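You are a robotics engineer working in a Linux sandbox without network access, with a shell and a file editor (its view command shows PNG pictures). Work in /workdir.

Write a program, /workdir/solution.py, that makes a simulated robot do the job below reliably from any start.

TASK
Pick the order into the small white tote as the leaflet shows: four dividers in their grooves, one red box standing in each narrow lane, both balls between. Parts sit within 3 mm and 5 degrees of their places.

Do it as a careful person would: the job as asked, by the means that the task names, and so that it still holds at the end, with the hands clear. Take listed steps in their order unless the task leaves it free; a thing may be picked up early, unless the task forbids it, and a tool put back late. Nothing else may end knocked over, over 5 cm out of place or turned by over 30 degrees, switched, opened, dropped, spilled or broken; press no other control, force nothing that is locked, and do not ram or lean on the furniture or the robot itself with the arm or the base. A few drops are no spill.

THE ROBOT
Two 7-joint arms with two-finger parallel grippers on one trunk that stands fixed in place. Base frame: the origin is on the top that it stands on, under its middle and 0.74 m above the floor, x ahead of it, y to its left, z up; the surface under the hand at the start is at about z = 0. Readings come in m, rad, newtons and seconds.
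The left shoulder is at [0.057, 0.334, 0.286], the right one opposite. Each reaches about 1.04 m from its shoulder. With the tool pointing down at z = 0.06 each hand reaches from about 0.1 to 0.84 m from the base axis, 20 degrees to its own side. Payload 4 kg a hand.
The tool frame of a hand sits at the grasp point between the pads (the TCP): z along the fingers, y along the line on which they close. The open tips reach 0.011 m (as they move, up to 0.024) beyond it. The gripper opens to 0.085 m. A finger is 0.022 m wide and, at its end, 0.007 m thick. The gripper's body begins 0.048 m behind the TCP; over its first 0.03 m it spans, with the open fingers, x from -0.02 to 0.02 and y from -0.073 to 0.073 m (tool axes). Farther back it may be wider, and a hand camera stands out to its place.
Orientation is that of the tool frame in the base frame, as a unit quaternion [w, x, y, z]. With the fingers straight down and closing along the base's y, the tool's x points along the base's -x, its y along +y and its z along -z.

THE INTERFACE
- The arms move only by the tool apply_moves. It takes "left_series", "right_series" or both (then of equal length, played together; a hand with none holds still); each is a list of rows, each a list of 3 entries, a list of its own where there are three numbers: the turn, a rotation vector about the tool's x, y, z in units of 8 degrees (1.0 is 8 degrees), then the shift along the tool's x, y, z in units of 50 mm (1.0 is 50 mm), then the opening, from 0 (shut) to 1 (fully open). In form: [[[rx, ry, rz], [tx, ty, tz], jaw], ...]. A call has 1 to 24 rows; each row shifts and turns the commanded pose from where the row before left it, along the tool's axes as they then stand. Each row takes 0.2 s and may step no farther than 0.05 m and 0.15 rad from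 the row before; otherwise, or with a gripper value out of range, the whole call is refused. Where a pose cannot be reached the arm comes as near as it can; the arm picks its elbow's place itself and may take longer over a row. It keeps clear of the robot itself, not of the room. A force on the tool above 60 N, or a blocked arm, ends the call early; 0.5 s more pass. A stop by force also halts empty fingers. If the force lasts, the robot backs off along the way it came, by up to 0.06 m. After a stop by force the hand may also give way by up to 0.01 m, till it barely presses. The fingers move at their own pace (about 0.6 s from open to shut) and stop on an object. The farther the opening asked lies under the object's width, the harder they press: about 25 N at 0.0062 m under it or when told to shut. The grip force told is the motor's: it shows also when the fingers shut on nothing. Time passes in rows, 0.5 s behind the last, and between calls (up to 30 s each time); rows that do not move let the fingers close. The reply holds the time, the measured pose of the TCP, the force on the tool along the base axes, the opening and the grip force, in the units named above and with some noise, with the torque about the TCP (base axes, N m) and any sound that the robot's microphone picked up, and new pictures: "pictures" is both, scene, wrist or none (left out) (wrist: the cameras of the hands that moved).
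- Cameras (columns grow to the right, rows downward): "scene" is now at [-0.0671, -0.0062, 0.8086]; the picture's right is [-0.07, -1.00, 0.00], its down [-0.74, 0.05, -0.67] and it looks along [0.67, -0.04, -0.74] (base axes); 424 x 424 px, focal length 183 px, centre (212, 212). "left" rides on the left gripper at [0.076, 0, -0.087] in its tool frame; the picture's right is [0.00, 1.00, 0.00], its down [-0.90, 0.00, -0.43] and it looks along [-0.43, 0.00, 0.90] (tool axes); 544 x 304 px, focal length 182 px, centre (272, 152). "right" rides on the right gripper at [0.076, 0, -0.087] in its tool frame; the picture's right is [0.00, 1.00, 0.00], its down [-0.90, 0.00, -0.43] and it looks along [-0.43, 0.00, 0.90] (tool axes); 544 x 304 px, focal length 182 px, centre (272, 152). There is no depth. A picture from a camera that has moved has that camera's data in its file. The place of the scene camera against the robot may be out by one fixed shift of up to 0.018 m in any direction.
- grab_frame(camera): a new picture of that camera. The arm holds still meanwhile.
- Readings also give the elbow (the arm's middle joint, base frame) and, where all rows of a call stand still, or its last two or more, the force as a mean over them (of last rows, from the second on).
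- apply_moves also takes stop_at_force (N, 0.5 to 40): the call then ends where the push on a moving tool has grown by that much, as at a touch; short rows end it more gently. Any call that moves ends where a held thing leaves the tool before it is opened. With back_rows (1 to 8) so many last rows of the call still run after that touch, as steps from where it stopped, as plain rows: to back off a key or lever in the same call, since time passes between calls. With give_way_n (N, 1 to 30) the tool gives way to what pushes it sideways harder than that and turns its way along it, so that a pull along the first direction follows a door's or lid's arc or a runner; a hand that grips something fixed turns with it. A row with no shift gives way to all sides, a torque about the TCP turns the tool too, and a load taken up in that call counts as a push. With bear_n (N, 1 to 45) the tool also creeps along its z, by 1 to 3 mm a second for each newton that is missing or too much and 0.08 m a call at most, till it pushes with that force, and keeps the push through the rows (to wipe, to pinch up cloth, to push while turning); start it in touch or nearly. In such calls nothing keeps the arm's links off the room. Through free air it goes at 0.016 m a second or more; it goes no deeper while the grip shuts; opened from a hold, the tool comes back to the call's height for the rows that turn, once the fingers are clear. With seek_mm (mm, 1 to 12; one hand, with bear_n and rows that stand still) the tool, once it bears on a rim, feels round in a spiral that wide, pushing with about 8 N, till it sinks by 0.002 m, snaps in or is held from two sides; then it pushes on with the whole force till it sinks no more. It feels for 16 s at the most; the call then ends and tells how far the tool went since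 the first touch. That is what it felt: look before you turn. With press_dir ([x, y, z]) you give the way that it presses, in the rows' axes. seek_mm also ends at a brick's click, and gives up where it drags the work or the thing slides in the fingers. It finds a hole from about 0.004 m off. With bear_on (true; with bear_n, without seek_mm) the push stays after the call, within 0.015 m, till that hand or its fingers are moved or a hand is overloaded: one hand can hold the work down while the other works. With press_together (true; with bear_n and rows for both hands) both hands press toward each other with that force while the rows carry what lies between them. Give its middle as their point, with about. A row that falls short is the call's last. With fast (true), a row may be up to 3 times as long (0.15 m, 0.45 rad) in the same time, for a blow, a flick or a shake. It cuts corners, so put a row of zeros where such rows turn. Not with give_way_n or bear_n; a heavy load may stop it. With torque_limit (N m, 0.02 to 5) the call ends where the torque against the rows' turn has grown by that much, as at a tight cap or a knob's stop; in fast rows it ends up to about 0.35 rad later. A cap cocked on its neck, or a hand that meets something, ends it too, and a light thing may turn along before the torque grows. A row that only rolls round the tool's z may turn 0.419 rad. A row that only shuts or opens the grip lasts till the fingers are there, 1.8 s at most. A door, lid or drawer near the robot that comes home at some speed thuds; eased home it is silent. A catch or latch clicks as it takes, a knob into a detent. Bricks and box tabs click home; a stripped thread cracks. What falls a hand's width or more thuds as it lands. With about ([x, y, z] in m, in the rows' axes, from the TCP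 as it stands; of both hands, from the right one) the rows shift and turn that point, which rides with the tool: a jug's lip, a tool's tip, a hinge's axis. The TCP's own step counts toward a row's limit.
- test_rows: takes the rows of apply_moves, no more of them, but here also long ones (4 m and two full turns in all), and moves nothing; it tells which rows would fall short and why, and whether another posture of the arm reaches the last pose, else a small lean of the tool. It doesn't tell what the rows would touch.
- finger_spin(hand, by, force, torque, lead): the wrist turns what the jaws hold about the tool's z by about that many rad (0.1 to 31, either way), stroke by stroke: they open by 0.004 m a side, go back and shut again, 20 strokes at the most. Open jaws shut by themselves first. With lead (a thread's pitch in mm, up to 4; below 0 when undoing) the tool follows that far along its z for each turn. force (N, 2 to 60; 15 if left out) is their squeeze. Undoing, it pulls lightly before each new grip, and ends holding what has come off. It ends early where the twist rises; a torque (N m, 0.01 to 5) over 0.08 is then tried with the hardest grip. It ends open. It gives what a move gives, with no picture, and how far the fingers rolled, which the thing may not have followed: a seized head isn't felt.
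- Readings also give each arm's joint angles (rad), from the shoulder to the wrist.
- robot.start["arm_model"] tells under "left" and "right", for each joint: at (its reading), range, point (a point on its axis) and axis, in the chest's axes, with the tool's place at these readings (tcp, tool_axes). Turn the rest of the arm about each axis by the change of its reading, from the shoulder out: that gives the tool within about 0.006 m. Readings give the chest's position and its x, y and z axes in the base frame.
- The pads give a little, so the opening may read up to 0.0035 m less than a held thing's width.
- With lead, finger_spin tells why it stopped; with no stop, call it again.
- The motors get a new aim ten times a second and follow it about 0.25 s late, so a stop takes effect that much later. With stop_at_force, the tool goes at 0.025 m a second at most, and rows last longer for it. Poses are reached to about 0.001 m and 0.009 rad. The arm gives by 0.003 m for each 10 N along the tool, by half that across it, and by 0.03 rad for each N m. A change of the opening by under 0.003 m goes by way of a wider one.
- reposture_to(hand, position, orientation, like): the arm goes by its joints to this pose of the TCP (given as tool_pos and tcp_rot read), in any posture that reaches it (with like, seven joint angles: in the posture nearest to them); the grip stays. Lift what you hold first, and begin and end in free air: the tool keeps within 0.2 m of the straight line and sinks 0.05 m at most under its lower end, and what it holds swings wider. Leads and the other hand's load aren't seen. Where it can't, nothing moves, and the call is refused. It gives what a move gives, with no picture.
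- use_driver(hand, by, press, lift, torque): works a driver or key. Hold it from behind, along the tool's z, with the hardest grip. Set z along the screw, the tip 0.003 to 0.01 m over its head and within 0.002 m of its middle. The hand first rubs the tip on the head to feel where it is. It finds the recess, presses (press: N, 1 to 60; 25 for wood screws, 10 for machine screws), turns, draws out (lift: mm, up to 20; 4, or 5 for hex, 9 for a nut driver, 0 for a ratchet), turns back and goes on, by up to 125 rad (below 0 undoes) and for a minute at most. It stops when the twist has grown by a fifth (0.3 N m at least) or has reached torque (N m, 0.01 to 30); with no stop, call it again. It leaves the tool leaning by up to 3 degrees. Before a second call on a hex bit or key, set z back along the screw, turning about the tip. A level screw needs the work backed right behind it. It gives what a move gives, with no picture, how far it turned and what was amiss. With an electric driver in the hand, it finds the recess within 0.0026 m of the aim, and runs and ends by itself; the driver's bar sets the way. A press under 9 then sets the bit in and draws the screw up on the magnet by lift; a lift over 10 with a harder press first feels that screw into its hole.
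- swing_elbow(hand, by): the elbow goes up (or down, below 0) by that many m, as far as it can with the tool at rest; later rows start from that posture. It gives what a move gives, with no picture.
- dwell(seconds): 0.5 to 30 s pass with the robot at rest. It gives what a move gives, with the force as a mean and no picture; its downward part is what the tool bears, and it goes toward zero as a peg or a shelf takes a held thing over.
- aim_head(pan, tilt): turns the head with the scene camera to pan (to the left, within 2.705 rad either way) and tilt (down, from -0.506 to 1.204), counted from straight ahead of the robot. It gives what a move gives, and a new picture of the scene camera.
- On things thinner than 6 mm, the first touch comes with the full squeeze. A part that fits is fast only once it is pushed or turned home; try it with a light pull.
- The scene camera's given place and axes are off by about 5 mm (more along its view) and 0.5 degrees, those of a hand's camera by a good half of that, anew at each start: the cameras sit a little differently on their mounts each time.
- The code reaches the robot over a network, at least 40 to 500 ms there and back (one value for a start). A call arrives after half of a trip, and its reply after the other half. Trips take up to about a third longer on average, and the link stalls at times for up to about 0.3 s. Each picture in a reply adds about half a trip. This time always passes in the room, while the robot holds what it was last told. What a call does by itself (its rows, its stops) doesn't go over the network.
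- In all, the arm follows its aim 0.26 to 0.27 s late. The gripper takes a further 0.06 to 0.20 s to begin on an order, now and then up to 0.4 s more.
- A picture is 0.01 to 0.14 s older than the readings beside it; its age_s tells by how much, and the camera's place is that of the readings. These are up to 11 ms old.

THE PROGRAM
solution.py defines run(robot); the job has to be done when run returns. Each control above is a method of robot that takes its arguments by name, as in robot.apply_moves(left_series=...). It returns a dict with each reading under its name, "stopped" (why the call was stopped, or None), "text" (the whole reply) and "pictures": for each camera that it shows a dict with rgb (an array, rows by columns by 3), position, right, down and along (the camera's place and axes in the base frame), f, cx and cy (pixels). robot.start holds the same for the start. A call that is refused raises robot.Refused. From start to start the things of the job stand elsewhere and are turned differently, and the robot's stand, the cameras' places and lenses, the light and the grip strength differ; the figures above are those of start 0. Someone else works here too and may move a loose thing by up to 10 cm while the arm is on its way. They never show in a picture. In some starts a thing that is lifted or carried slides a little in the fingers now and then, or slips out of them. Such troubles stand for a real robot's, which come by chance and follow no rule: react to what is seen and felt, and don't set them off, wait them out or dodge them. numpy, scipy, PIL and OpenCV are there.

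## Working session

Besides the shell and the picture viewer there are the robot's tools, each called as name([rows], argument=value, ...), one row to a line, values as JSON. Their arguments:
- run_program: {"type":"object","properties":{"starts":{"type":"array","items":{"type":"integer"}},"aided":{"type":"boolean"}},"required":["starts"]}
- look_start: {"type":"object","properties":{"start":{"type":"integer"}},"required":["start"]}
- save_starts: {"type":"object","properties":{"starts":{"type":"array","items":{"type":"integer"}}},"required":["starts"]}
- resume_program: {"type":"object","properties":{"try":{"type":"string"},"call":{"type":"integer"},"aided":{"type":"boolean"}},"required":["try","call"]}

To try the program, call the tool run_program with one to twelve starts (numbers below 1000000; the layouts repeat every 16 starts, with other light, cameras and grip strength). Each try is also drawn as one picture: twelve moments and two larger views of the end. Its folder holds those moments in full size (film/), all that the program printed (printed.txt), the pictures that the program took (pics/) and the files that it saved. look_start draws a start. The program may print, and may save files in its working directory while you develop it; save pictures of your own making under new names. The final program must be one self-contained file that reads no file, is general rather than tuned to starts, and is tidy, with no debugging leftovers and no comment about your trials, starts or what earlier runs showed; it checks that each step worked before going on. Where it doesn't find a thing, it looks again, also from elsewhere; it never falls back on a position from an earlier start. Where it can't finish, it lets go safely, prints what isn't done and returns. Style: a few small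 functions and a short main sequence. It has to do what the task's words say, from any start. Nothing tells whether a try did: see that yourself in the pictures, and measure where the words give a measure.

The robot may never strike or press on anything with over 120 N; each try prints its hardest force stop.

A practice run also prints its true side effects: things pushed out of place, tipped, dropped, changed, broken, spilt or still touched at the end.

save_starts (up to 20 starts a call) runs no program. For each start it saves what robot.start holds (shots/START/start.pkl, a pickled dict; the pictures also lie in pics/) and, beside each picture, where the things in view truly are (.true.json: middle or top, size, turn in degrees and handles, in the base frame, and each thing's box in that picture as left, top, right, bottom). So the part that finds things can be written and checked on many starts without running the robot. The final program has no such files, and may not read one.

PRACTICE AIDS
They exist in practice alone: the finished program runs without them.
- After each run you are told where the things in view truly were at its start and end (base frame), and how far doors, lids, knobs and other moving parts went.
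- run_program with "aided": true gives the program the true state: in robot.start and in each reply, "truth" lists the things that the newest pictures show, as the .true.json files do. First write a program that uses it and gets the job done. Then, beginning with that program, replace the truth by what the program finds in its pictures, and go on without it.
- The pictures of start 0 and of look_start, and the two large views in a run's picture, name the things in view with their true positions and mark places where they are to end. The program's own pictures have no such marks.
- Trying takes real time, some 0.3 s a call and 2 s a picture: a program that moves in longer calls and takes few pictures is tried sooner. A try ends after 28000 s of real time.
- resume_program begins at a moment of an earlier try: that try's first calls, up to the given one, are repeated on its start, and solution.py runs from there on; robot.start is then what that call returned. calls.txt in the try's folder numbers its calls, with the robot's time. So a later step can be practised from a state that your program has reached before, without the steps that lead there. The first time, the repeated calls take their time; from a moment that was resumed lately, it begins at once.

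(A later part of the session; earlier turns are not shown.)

```bash
cd /workdir && wc -l dev/p*.py && cat dev/build.sh dev/mode.sh
```

```text
  360 dev/p1_vision.py
  235 dev/p2_hand.py
  383 dev/p3_job.py
  978 total
#!/bin/bash
cd /workdir/dev; cat p?_*.py > clean.py
if [ "$1" = clean ]; then cp clean.py ../solution.py; else cat clean.py $1 wrap.py > ../solution.py; fi
python -m pyflakes clean.py 2>/dev/null; python -c "import ast;ast.parse(open('/workdir/solution.py').read())"; wc -l clean.py
#!/bin/bash
# mode.sh groups upto zone skip
cd /workdir/dev; (cat inject1.py; echo "_GROUPS, _UPTO, _ZONE, _SKIP = $1, $2, $3, ${4:-[]}") > /tmp/inj.py; ./build.sh /tmp/inj.py
```

```bash
cd /workdir && cat dev/p1_vision.py
```

```text
"""Packs the order into the small white tote: four dividers, four red boxes and two balls.

Lengths are in metres and angles in radians. A part's own axes are x along its length,
y through its thickness and z up its height. The tote's x runs along its lanes, away from the robot.
"""
from collections import namedtuple
from itertools import product

import cv2
import numpy as np
from scipy.ndimage import binary_closing, binary_fill_holes, binary_opening, map_coordinates
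from scipy.optimize import least_squares
from scipy.spatial.transform import Rotation

X, Y, Z = np.eye(3)
DEG = np.pi / 180


# ---------------------------------------------------------------- geometry

def turn(vector):
    return Rotation.from_rotvec(vector).as_matrix()


def unit(vectors):
    return vectors / np.linalg.norm(vectors, axis=-1, keepdims=True)


def grid(*steps):
    return np.stack(np.meshgrid(*steps), axis=-1).reshape(-1, 3)


class Pose(namedtuple("Pose", "position axes")):
    def at(self, points):
        return self.position + np.asarray(points) @ self.axes.T

    def local(self, points):
        return (np.asarray(points) - self.position) @ self.axes

    def seen_from(self, frame):
        return Pose(frame.local(self.position), frame.axes.T @ self.axes)

    def carrying(self, held):
        return Pose(self.at(held.position), self.axes @ held.axes)

    def nudged(self, shift=(0, 0, 0), rotation=(0, 0, 0)):
        """Shifted and turned in its own axes."""
        return Pose(self.at(shift), self.axes @ turn(rotation))


def heading_of(axes):
    return np.arctan2(axes[1, 0], axes[0, 0])


def upright(position, heading):
    return Pose(np.array(position, float), turn(heading * Z))


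# ---------------------------------------------------------------- the things

def whiteness(rgb):
    return rgb.min(axis=2)


def warmth(rgb):
    return rgb[..., 0] - 0.3 * rgb[..., 2]


def redness(rgb):
    red, green, blue = rgb.transpose(2, 0, 1)
    return np.clip((red - np.maximum(green, blue)) / (red + 0.1), 0.1, 0.6) / 2


def rectangle(length, width, z, corner, spacing=0.004):
    """Points round a level rectangle: one row of [point, outward, tangent] for each."""
    rows = []
    for out, along, half, span in ((X, Y, length / 2, width), (Y, X, width / 2, length)):
        count = max(3, round(span / spacing))
        for side, share in product((1, -1), (np.arange(count) + 0.5) / count - 0.5):
            rows.append([side * half * out + share * (span - 2 * corner) * along + z * Z, side * out, along])
    return np.array(rows)


def patches(points, normals, area, dark=0):
    """Spots that share this much of a part's skin: rows of [point, normal, area, dark]."""
    return np.c_[points, normals + 0 * points, np.tile([area / len(points), dark], (len(points), 1))]


def block_skin(size):
    """Three faces of a block. Each stands for the opposite one as well."""
    wide, narrow = np.linspace(-0.475, 0.475, 6), (-0.3, 0.3)
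    return np.vstack([patches(grid(wide, 0.5, wide) * size, Y, 1),
                      patches(grid(0.5, narrow, wide) * size, X, size[1] / size[0]),
                      patches(grid(wide, narrow, 0.5) * size, Z, size[1] / size[2])])


def divider_skin(size):
    face = grid(np.linspace(-0.475, 0.475, 8), 0.5, np.linspace(-0.475, 0.475, 5)) * size
    slots = grid((-0.029, 0, 0.029), 0, (0.004, 0.011, 0.018, 0.025))
    return np.vstack([patches(face, Y, 1), patches(slots, Y, 1, dark=1)])


def half_sphere(count):
    height, angle = (np.arange(count) + 0.5) / count, 2.4 * np.arange(count)
    return np.c_[np.sqrt(1 - height ** 2)[:, None] * np.c_[np.cos(angle), np.sin(angle)], height]


def blackness(out):
    """From 0 to 1, how far the football is black in these directions: its pentagons are, its hexagons are not."""
    def nearest(*faces):
        middles = [np.roll(np.multiply(face, [1, side, 1]), k) for face in faces for side in (1, -1) for k in range(3)]
        return np.abs(out @ unit(np.array(middles)).T).max(axis=1)

    return 0.5 + 0.5 * np.tanh((0.974 * nearest((0, 1, 1.618)) - nearest((1, 1, 1), (0, 1.618, 0.618))) / 0.03)


def ball_skin(patterned):
    """Half of a ball. Each spot stands for the opposite one as well."""
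    out = half_sphere(160)
    dark = patterned & (blackness(out) > 0.5)
    return np.c_[BALL_RADIUS * out, out, (1 + 3 * dark) * 2 / len(out), dark]


# colour tells a thing from what lies round it; shade places the edges of its top exactly.
Kind = namedtuple("Kind", "name size colour shade top skin")

RIM_Z, FLOOR_Z, BALL_RADIUS = 0.075, 0.005, 0.025
TOTE = Kind("tote", np.array([0.166, 0.247, 0.075]), whiteness, whiteness, np.vstack([
    rectangle(0.166, 0.247, RIM_Z, corner=0.012),
    rectangle(0.126, 0.207, RIM_Z - 0.0017, corner=0.008) * [[1], [-1], [1]]]), None)
DIVIDER = Kind("divider", np.array([0.124, 0.003, 0.062]), whiteness, whiteness,
               rectangle(0.124, 0.003, 0.031, corner=0.001), divider_skin([0.124, 0.003, 0.062]))
BOX = Kind("red box", np.array([0.115, 0.020, 0.090]), redness, warmth,
           rectangle(0.115, 0.020, 0.045, corner=0.002), block_skin([0.115, 0.020, 0.090]))
FOOTBALL = Kind("football", np.full(3, 2 * BALL_RADIUS), whiteness, None, None, ball_skin(True))
PINK_BALL = Kind("pink ball", np.full(3, 2 * BALL_RADIUS), redness, None, None, ball_skin(False))

# Something known to be there, as a block. A lined one shows dark lines, as a divider's slots do.
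Block = namedtuple("Block", "pose size colour lined", defaults=[None, False])


def is_ball(kind):
    return kind is FOOTBALL or kind is PINK_BALL


def tote_blocks(tote):
    """The tote's floor, rim, walls and grooves, and the corners of the jig that it sits in."""
    def blocks(size, middles, *looks):
        return [Block(tote.nudged(middle), np.array(size), *looks) for middle in middles]

    return (blocks((0.126, 0.207, FLOOR_Z), grid(0, 0, FLOOR_Z / 2), whiteness)
            + blocks((0.02, 0.247, 0.004), grid((-0.073, 0.073), 0, 0.073), whiteness)
            + blocks((0.166, 0.02, 0.004), grid(0, (-0.1135, 0.1135), 0.073), whiteness)
            + blocks((0.003, 0.213, 0.072), grid((-0.0645, 0.0645), 0, 0.036), whiteness)
            + blocks((0.132, 0.003, 0.072), grid(0, (-0.105, 0.105), 0.036), whiteness)
            + blocks((0.005, 0.013, 0.064), grid((-0.061, 0.061), np.arange(-2, 3) * 0.035, 0.032), whiteness, True)
            + blocks((0.03, 0.012, 0.008), grid((-0.065, 0.065), (-0.115, 0.115), 0.004)))


# ---------------------------------------------------------------- seeing standing things by their tops

class View:
    """A picture and its camera. mount corrects the camera's given place and axes."""

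    def __init__(self, picture, mount=np.zeros(6)):
        axes = Rotation.from_matrix(np.transpose([picture[k] for k in ("right", "down", "along")]))
        self.given = Pose(np.array(picture["position"], float), axes.as_matrix())
        self.camera = self.given.nudged(mount[:3], mount[3:])
        self.focal, self.centre = picture["f"], np.array([picture["cx"], picture["cy"]]) - 0.5
        self.rgb = cv2.GaussianBlur(np.asarray(picture["rgb"], np.float32) / 255, (0, 0), 0.6)

    def project(self, points):
        local = self.camera.local(points)
        return local[..., :2] / np.maximum(local[..., 2:], 1e-3) * self.focal + self.centre

    def depths(self, blocks):
        """How far ahead the nearest of the blocks is, at each pixel."""
        rows, columns = np.indices(self.rgb.shape[:2])
        rays = np.dstack([(np.dstack([columns, rows]) - self.centre) / self.focal, np.ones(rows.shape)])
        depths = np.full(rows.shape, np.inf)
        for pose, size, *_ in blocks:
            slope = 1 / (rays @ self.camera.axes.T @ pose.axes + 1e-9)
            middle, half = -pose.local(self.camera.position) * slope, np.abs(slope) * (size / 2 + 0.0005)
            near, far = (middle - half).max(axis=2), (middle + half).min(axis=2)
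            depths = np.minimum(depths, np.where((0 < near) & (near < far), near, np.inf))
        return depths


def sample(image, pixels):
    """The image at these pixels; NaN outside of it."""
    return map_coordinates(image, [pixels[..., 1], pixels[..., 0]], output=float, order=1, cval=np.nan)


def find_edges(view, kind, pose, reach):
    """Looks across the top's outline for where the thing's tone falls off: pixels, normals, found."""
    points, out, along = kind.top.transpose(1, 0, 2)
    pixels = view.project(pose.at(points))
    normals = unit(view.project(pose.at(points + 0.001 * along)) - pixels)[:, ::-1] * [1, -1]
    normals *= np.sign(np.sum((view.project(pose.at(points + 0.001 * out)) - pixels) * normals, axis=1))[:, None]
    steps = np.arange(-reach - 0.5, reach + 0.6, 0.25)
    lines = pixels[:, None] + steps[:, None] * normals[:, None]
    profiles = sample(kind.shade(view.rgb), lines)
    fall = np.nan_to_num(profiles[:, :-4] - profiles[:, 4:])
    best = fall.argmax(axis=1)
    rows, inner = np.arange(len(best)), best.clip(1, fall.shape[1] - 2)
    before, peak, after = (fall[rows, inner + k] for k in (-1, 0, 1))
    offset = steps[inner + 2] + 0.125 * (before - after) / np.minimum(before - 2 * peak + after, -1e-6)
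    found = (peak > 0.012) & (best == inner) & np.isfinite(profiles).all(axis=1)
    if kind is TOTE:
        hidden = (view.rgb.max(axis=2) < 0.25) | (redness(view.rgb) > 0.12)
        found &= sample(hidden.astype(float), lines).max(axis=1) == 0
    return pixels + offset[:, None] * normals, normals, found


def fit(views, kind, pose, mount=None):
    """Lays the top's outline on the edges in the views: the pose, and the share of the outline seen.

    With mount, the correction of the views' camera is fitted as well, and is left in that array.
    """
    def placed(values):
        return pose.nudged(0.02 * np.r_[values[:2], 0], 0.2 * values[2] * Z)

    def misses(values):
        points, spread, result = placed(values).at(kind.top[:, 0]), 0.2 * values[3], []
        for view, (pixels, normals, found) in zip(views, edges):
            if mount is not None:
                mount[:] = np.r_[0.003 * values[4:7], 0.006 * values[7:]]
                view.camera = view.given.nudged(mount[:3], mount[3:])
            result.append(np.sum((view.project(points) - pixels) * normals, axis=1)[found] + spread)
        return np.concatenate(result)

    def costs(values):
        miss = misses(values) / (0.15 * reach)
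        return np.r_[np.sign(miss) * np.sqrt(np.log1p(miss ** 2)), values]

    values = np.zeros(4 if mount is None else 10)
    for reach in (5, 3, 2):
        edges = [find_edges(view, kind, placed(values), reach) for view in views]
        values = least_squares(costs, values, method="lm").x
    return placed(values), np.sum(np.abs(misses(values)) < 0.7) / len(views) / len(kind.top)


def spot(views, kind, middle, span, cell=0.0015, depth=0.002, count=6):
    """The likeliest upright poses within span of middle, and at its height: [(score, pose)]."""
    steps = np.arange(-span, span, cell)
    points, out, _ = kind.top[::1 + len(kind.top) // 80].transpose(1, 0, 2)
    plane = middle + steps[:, None, None] * X + steps[None, :, None] * Y + points[0, 2] * Z
    plan = np.min([sample(kind.colour(view.rgb), view.project(plane)) for view in views], axis=0)
    pad = int(max(kind.size) / cell)
    plan = np.pad(np.float32(plan), pad, constant_values=np.nan)

    def shifted(image, offset):
        i, j = np.round(offset[:2] / cell).astype(int) + pad
        return image[i:i + len(steps), j:j + len(steps)]

    best, headings = np.zeros((2, len(steps), len(steps)), np.float32)
    for heading in np.arange(0, np.pi, 3 * cell / max(kind.size)):
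        axes, score, falls = turn(heading * Z), 0, {}
        for point, normal in zip(points @ axes.T, out @ axes.T):
            if tuple(normal) not in falls:
                i, j = np.round(normal[:2] * depth / cell).astype(int)
                fall = np.roll(plan, (i, j), (0, 1)) - np.roll(plan, (-i, -j), (0, 1))
                falls[tuple(normal)] = np.nan_to_num(fall / 0.1).clip(-1, 1) / len(points)
            score = score + shifted(falls[tuple(normal)], point)
        headings[score > best] = heading
        best = np.maximum(best, score)
    found = []
    for _ in range(count):
        i, j = np.unravel_index(best.argmax(), best.shape)
        pose = upright(middle + [steps[i], steps[j], 0], headings[i, j])
        found.append((float(best[i, j]), pose))
        best[(np.abs(pose.local(plane)[..., :2]) < kind.size[:2] / 2 + 0.01).all(axis=2)] = 0
    return found


# ---------------------------------------------------------------- seeing balls and fallen parts by their skins

def clues(view, kind, known):
    """For each pixel, how much it speaks for the part's plain skin, and for a dark mark on it."""
    tone = kind.colour(view.rgb)
    if kind.colour is whiteness:
        breadth, faint, deep = (5, 0, 0.1) if kind is DIVIDER else (19, 0.3, 0.6)
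        red, white = view.rgb[..., 0] + 0.001, 1.2 * np.median(tone)
        filled = cv2.morphologyEx(np.dstack([red, tone]), cv2.MORPH_CLOSE, np.ones((breadth, breadth)))
        alike, dark = tone > white, np.clip((1 - red / filled[..., 0] - faint) / (deep - faint), 0, 1)
        if kind is DIVIDER:
            dark *= (filled[..., 1] > white) & np.isinf(view.depths([block for block in known if block.lined]))
    else:
        alike, dark = binary_fill_holes(binary_closing(tone > 0.1, np.ones((7, 7)))), 0 * tone
        if kind is BOX:  # its glow on the tote's wall is only faintly red
            alike = binary_fill_holes(alike & ~binary_opening((0.07 < tone) & (tone < 0.22), np.ones((5, 5))))
    plain = np.where(alike, 1, np.where(view.rgb.max(axis=2) < 0.25, -0.3, -1))
    plain[np.isfinite(view.depths([block for block in known if block.colour is kind.colour]))] = 0
    return np.dstack([plain - dark, dark]).astype(np.float32)


def match(view, clue, depths, kind, positions, axes):
    """How well the part's skin, at each of these poses, fits the clues of one view."""
    points, normals, area, dark = np.split(np.float32(kind.skin), [3, 6, 7], axis=1)
    middles, axes = np.float32(view.camera.local(positions)), np.float32(view.camera.axes.T @ axes)
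    facing = -np.einsum("ni,nij->nj", unit(middles), axes) @ normals.T
    across = 2 * np.sum(points * normals, axis=1)[:, None] * normals
    spots = middles[:, None] + (points - (facing < 0)[..., None] * across) @ axes.transpose(0, 2, 1)
    column, row = (np.int32(spots[..., k] / spots[..., 2] * view.focal + (view.centre[k] + 0.5)) for k in (0, 1))
    at = row.clip(0, len(depths) - 1), column.clip(0, depths.shape[1] - 1)
    shown = (at[0] == row) & (at[1] == column) & (spots[..., 2] < depths[at] + 0.002)
    nearness = (view.camera.position[2] - 0.03) / (view.camera.position[2] - positions[:, 2])
    return (np.where(shown, clue[(*at, np.int32(dark.T))], -0.1) * np.abs(facing)) @ area[:, 0] * nearness ** 2


def search(views, kind, ground, room, known):
    """The likeliest pose of a part that lies anyhow, and its score.

    It may be off the ground's middle, and above it, by as much as room says. Many poses are tried
    and the best are refined. What is known may hide the part, or account for its colour.
    """
    def heights(axes):
        return Z * (BALL_RADIUS if is_ball(kind) else np.abs(axes[:, 2:]) @ kind.size / 2)

    def scores(positions, axes, blur):
        lenient = np.array([1, 1 + blur * (kind is DIVIDER)], np.float32)
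        fits = [match(view, cv2.GaussianBlur(clue, (0, 0), blur) * lenient - [0, 0.3 / blur], depths, kind, positions, axes)
                for view, clue, depths in evidence]
        feet = ground.local(positions - heights(axes))
        return np.mean(fits, axis=0) - 100 * np.abs(feet - feet.clip(least, room)).sum(axis=1)

    evidence = [(view, clues(view, kind, known), view.depths(known)) for view in views]
    random, count, least = np.random.default_rng(), 30000, np.multiply(room, [-1, -1, 0])
    axes = Rotation.from_euler("ZYX", random.uniform(-1, 1, (count, 3)) * [np.pi, 0.6, 1.8]).as_matrix()
    positions = ground.at(least + (room - least) * random.random((count, 3)) ** [1, 1, 3]) + heights(axes)
    best = np.argsort(-scores(positions, axes, 3))[:300]
    for heat in np.geomspace(1, 0.06, 30):
        steps = random.normal(0, heat, (len(best), 3000 // len(best), 6))
        steps *= random.random(steps.shape) < 0.5
        steps[:, :3] = np.c_[np.zeros((3, 3)), [0 * X, X, Y / 2]] * np.pi / 0.2  # as it is, turned over, on end
        positions = (positions[best, None] + 0.008 * steps[..., :3]).reshape(-1, 3)
        axes = axes[best].repeat(steps.shape[1], axis=0) @ turn(0.2 * steps[..., 3:].reshape(-1, 3))
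        score = scores(positions, axes, 0.5 + 2.5 * heat).reshape(steps.shape[:2])
        best = score.argmax(axis=1) + np.arange(len(best)) * steps.shape[1]
        best = best[np.argsort(-score.max(axis=1))[:int(0.9 * len(best))]]
    return Pose(positions[best[0]], axes[best[0]]), float(score.max())


def fit_football(views, pose):
    """The football's exact place on its ground, from laying its pattern on the pictures."""
    def placed(values):
        return Pose(pose.position + 0.001 * np.r_[values[:2], 0], pose.axes @ turn(0.04 * values[2:]))

    def misses(values):
        ball, result = placed(values), []
        for view in views:
            out = sphere[sphere @ unit(view.camera.position - pose.position) > 0.4]
            seen = np.nan_to_num(sample(view.rgb[..., 0], view.project(ball.position + BALL_RADIUS * out)))
            white = 1 - blackness(out @ ball.axes)
            lighting = np.c_[np.ones(len(out)), white, white[:, None] * out]
            result.append(seen - lighting @ np.linalg.lstsq(lighting, seen, rcond=None)[0])
        return np.concatenate(result)

    sphere = np.vstack([half_sphere(750), -half_sphere(750)])
    return placed(least_squares(misses, np.zeros(5), method="lm").x)
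```

```bash
cd /workdir && cat dev/p2_hand.py
```

```text
# ---------------------------------------------------------------- grasps

# tips is the tool's pose at the fingertips; part is where the part is once the fingers have shut on it;
# slack is how far short the fingers may stop.
Grasp = namedtuple("Grasp", "tips opening width part slack", defaults=[0.008])

DOWN = np.diag([1.0, -1.0, -1.0])
GRIP_DEPTH = {"divider": 0.031, "red box": 0.019}


def pointing_down(heading):
    return turn(heading * Z) @ DOWN


def tip_reach(opening):
    """How far the fingertips stand beyond the TCP at this opening."""
    return 0.056 * np.sqrt(1 - (opening / 0.112 - 0.09) ** 2) - 0.032


def pinch(kind, pose, depth, along=0.0, skew=0.0):
    """A grasp across the part's thickness, at its top edge.

    skew leans the tool out of the part's plane; the part then turns to the fingers.
    """
    thickness, cos, sin = kind.size[1], np.cos(skew), abs(np.sin(skew))
    pivot = Pose(pose.at([along, 0, (kind.size[2] - depth) / 2]), pose.axes @ DOWN)
    skewed, beyond = pivot.nudged(rotation=skew * X), (depth * cos - thickness * sin) / 2
    part = skewed.carrying(pose.seen_from(pivot))
    return Grasp(skewed.nudged(beyond * Z), thickness * cos + depth * sin + 0.02, thickness, part, depth / 2 + beyond - 0.008)


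def pinches(kind, pose):
    """Ways to pinch a fallen part, each with how awkward it is."""
    tops = [pose] if kind is DIVIDER else [pose, pose.nudged(rotation=np.pi * Y)]
    alongs = (0, 0.03, -0.03) + (0.045, -0.045) * (kind is BOX)
    for top, depth, along, skew in product(tops, (0.036, 0.029, 0.022, 0.016), alongs, np.arange(-40, 41, 10) * DEG):
        grasp = pinch(kind, top, depth, along, skew)
        if grasp.slack > 0.002:
            yield 1.5 * skew ** 2 + 6 * abs(along) + 0.025 / (grasp.slack + 0.008), grasp


def spans(pose):
    """Ways to grip a lying divider by its two long edges, near one end."""
    if abs(pose.axes[2, 1]) > np.cos(40 * DEG) and abs(pose.axes[2, 2]) < np.sin(25 * DEG):
        axes = pointing_down(np.arctan2(pose.axes[0, 2], -pose.axes[1, 2]))
        for along, opening in product((0.048, -0.048, 0.036, -0.036), (0.076, 0.069)):
            middle = pose.at(along * X)
            lowest = max(middle[2] - 0.031 * abs(pose.axes[2, 2]) - 0.004, 0)
            grasp = Grasp(Pose(np.r_[middle[:2], lowest], axes), opening, DIVIDER.size[2], pose)
            yield 6 - 30 * abs(along) - 40 * opening - 5 * lowest, grasp


def ball_grasps(pose, heading):
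    """Ways to grip a ball, best of all from straight above and at this heading."""
    for twist, lean, depth in product(np.arange(0, 180, 30) * DEG, np.array([0, 15, -15, 30, -30]) * DEG, (0.012, 0.005)):
        tips = Pose(pose.position, pointing_down(heading + twist) @ turn(lean * Y)).nudged(depth * Z)
        yield 0.1 * np.sin(twist) + 0.005 / depth, Grasp(tips, 2 * BALL_RADIUS + 0.018, 2 * BALL_RADIUS, pose)


def top_points(blocks):
    """Points all over the tops of the blocks."""
    return np.vstack([pose.at(grid(*(np.linspace(-0.5, 0.5, 2 + int(s / 0.005)) for s in size[:2]), 0.5) * size)
                      for pose, size, *_ in blocks])


def is_clear(grasp, points):
    """Whether the open hand can come in along its fingers without meeting any of the points."""
    x, y, z = grasp.tips.local(points).T
    behind, beside = -z, np.abs(y) - grasp.opening / 2
    fingers = (behind > 0) & (np.abs(x) < 0.012) & (beside < np.minimum(0.007 + 0.3 * behind, 0.013))
    links = (behind > 0.04) & (np.abs(x) < 0.022) & (beside < np.minimum(behind - 0.025, 0.032))
    body = (behind > 0.1) & (np.abs(x) < 0.1) & (np.abs(y) < 0.05)
    return not np.any(fingers | links | body)


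# ---------------------------------------------------------------- the hands

class Slipped(Exception):
    """The part is no longer between the fingers."""


class Failed(Exception):
    """A step cannot be done."""


class Hand:
    FULL = 0.085
    CAMERA = np.array([0.076, 0.0, -0.087])
    WRIST, ARM = 0.31, 0.72

    def __init__(self, robot, side):
        self.robot, self.side = robot, side
        self.sign = 1 if side == "left" else -1
        self.shoulder = np.array([0.057, self.sign * 0.334, 0.286])
        self.mount, self.calibrated = np.zeros(6), False
        self.opening, self.held_width = self.FULL, None
        self.read(robot.start)
        self.axes = self.pose.axes

    def read(self, reply):
        w, x, y, z = reply[self.side + "_tcp_rot"]
        self.pose = Pose(np.array(reply[self.side + "_tool_pos"]), Rotation.from_quat([x, y, z, w]).as_matrix())
        self.width = reply[self.side + "_grip_width"]
        self.swivel, *_, self.roll = reply[self.side + "_joint angles"]

    def rows(self, position, axes, step):
        """Rows of a straight move. The wrist rolls the way that keeps it off its stops."""
        change = self.axes.T @ axes
        side = np.cross(Z, change[:, 2])
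        swing = side / max(np.linalg.norm(side), 1e-9) * np.arctan2(np.linalg.norm(side), change[2, 2])
        twist = heading_of(turn(-swing) @ change)
        if abs(twist) > 1:
            twist = min(twist + np.array([0, 2, -2]) * np.pi, key=lambda t: abs(self.roll + self.sign * t))
        shift = position - self.pose.position
        count = int(max(np.linalg.norm(shift) / step, np.hypot(np.linalg.norm(swing), twist) / 0.13)) + 1
        path = [self.axes @ turn(swing * t) @ turn(twist * t * Z) for t in np.linspace(0, 1, count + 1)]
        return [[(Rotation.from_matrix(a.T @ b).as_rotvec() / (8 * DEG)).tolist(),
                 (shift @ a / count / 0.05).tolist(), self.opening / self.FULL]
                for a, b in zip(path, path[1:])]

    def move(self, position, axes=None, step=0.04, **feel):
        """Goes straight to the pose. False if it met something or fell short."""
        axes = self.axes if axes is None else axes
        rows = self.rows(np.asarray(position, float), axes, step)
        for first in range(0, len(rows), 24):
            reply = self.robot.apply_moves(**{self.side + "_series": rows[first:first + 24]}, **feel)
            self.read(reply)
            if reply["stopped"]:
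                break
        askew = Rotation.from_matrix(axes.T @ self.pose.axes).magnitude() > 2 * DEG
        stop = reply["stopped"] or ""
        self.axes = self.pose.axes if askew or (stop and "as much as was asked" not in stop) else axes
        if self.held_width and self.width < max(self.held_width / 2, self.held_width - 0.009):
            self.held_width = None
            raise Slipped
        if "left the tool" in stop:
            return self.move(position, axes, step=step, **feel)
        return not stop and not askew and "out of reach" not in reply["text"]

    def settle(self, position, axes=None, within=0.0007, **how):
        """Moves, and corrects what is left over."""
        for _ in range(4):
            if not self.move(position, axes, **how):
                return False
            if np.linalg.norm(self.pose.position - position) < within:
                break
        return True

    def stretch(self, position, axes):
        """From the shoulder to the wrist, with the tool at this pose."""
        return position - self.WRIST * axes[:, 2] - self.shoulder

    def in_reach(self, position, axes):
        """The position, drawn in toward the shoulder as far as the arm's length asks."""
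        wrist = self.stretch(position, axes)
        spare = np.sqrt(max(self.ARM ** 2 - wrist[2] ** 2, 0.01)) - np.linalg.norm(wrist[:2])
        return position + min(spare, 0) * unit(wrist * [1, 1, 0])

    def easy(self, axes):
        """These axes or the same rolled by half a turn, whichever the wrist takes better."""
        neutral = heading_of(self.axes) + self.sign * self.roll
        return axes if np.cos(heading_of(axes) - neutral) > 0 else axes * [-1, -1, 1]

    def rise(self, height, **how):
        if self.pose.position[2] < height:
            self.move(self.in_reach(np.r_[self.pose.position[:2], height], self.axes), **how)

    def back_off(self, distance):
        self.move(self.pose.at(-distance * Z), step=0.02)

    def go_over(self, position, axes, height=0.15):
        """Keeps at this height until it is above the pose, and comes down to it by feel."""
        self.rise(height - 0.005)
        self.move(self.in_reach(np.r_[position[:2], max(height, position[2])], axes), axes)
        return self.settle(position, axes, within=0.001, step=0.01, stop_at_force=5)

    def set_jaws(self, opening):
        self.opening, self.held_width = min(opening, self.FULL), None
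        self.move(self.pose.position)

    def take(self, grasp):
        """Comes in along the fingers and grips: the part's pose in the tool's axes, or None."""
        axes, inward = self.easy(grasp.tips.axes), grasp.tips.axes[:, 2]
        position = grasp.tips.position - tip_reach(grasp.width) * inward
        run_in = max(0.045, (position[2] - 0.11) / inward[2])
        self.set_jaws(grasp.opening)
        if self.go_over(position - run_in * inward, axes):
            if not self.settle(position, step=0.01, stop_at_force=4):
                self.back_off(tip_reach(grasp.width) - tip_reach(grasp.opening))
            if (position - self.pose.position) @ inward < grasp.slack:
                self.set_jaws(max(0.0, grasp.width - 0.012))
                if max(grasp.width / 2, grasp.width - 0.005) < self.width < (grasp.width + grasp.opening) / 2:
                    self.held_width = grasp.width
                    return grasp.part.seen_from(Pose(self.pose.position, axes))
                self.set_jaws(grasp.opening)
            self.back_off(run_in)
        self.rise(0.15)
        return None

    def drag(self, points, heading, force):
        """Presses with shut fingertips on what lies under the first point, and moves them through the others."""
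        self.set_jaws(0)
        start = points[0] + tip_reach(0) * Z
        arrived = self.go_over(start + 0.012 * Z, self.easy(pointing_down(heading)))
        if arrived and not self.move(start - 0.02 * Z, step=0.005, stop_at_force=force):
            for point in points[1:]:
                self.move(np.r_[point[:2], self.pose.position[2]], step=0.003, bear_n=force)
        self.rise(0.15, step=0.02)

    def look(self):
        return View(self.robot.grab_frame(camera=self.side)["pictures"][self.side], self.mount)

    def look_at(self, point, distance, axes):
        """Takes a picture from this far off the point, which shows clear of the fingers."""
        position = self.in_reach(point + axes @ (distance * np.array([0.15, 0, -1]) - self.CAMERA), axes)
        self.rise(max(position[2] - 0.05, min(position[2], 0.15) - 0.01))
        self.move(position, axes)
        self.read(self.robot.dwell(seconds=0.5))
        return self.look()

    def park(self):
        """Waits off to its own side. An arm that is wound round at the shoulder unwinds there."""
        rest = np.array([0.45, self.sign * 0.45, 0.35])
        if np.linalg.norm(self.pose.position - rest) > 0.02:
            self.rise(0.31)
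            self.move(rest, DOWN)
        if abs(self.swivel) > 1.3:
            try:
                self.read(self.robot.reposture_to(hand=self.side, position=rest.tolist(), orientation=[0, 1, 0, 0],
                                                  like=[-0.3, 0.3, 0, 1.5, 0, 1.3, 0]))
                self.axes = DOWN
            except self.robot.Refused:
                pass
```

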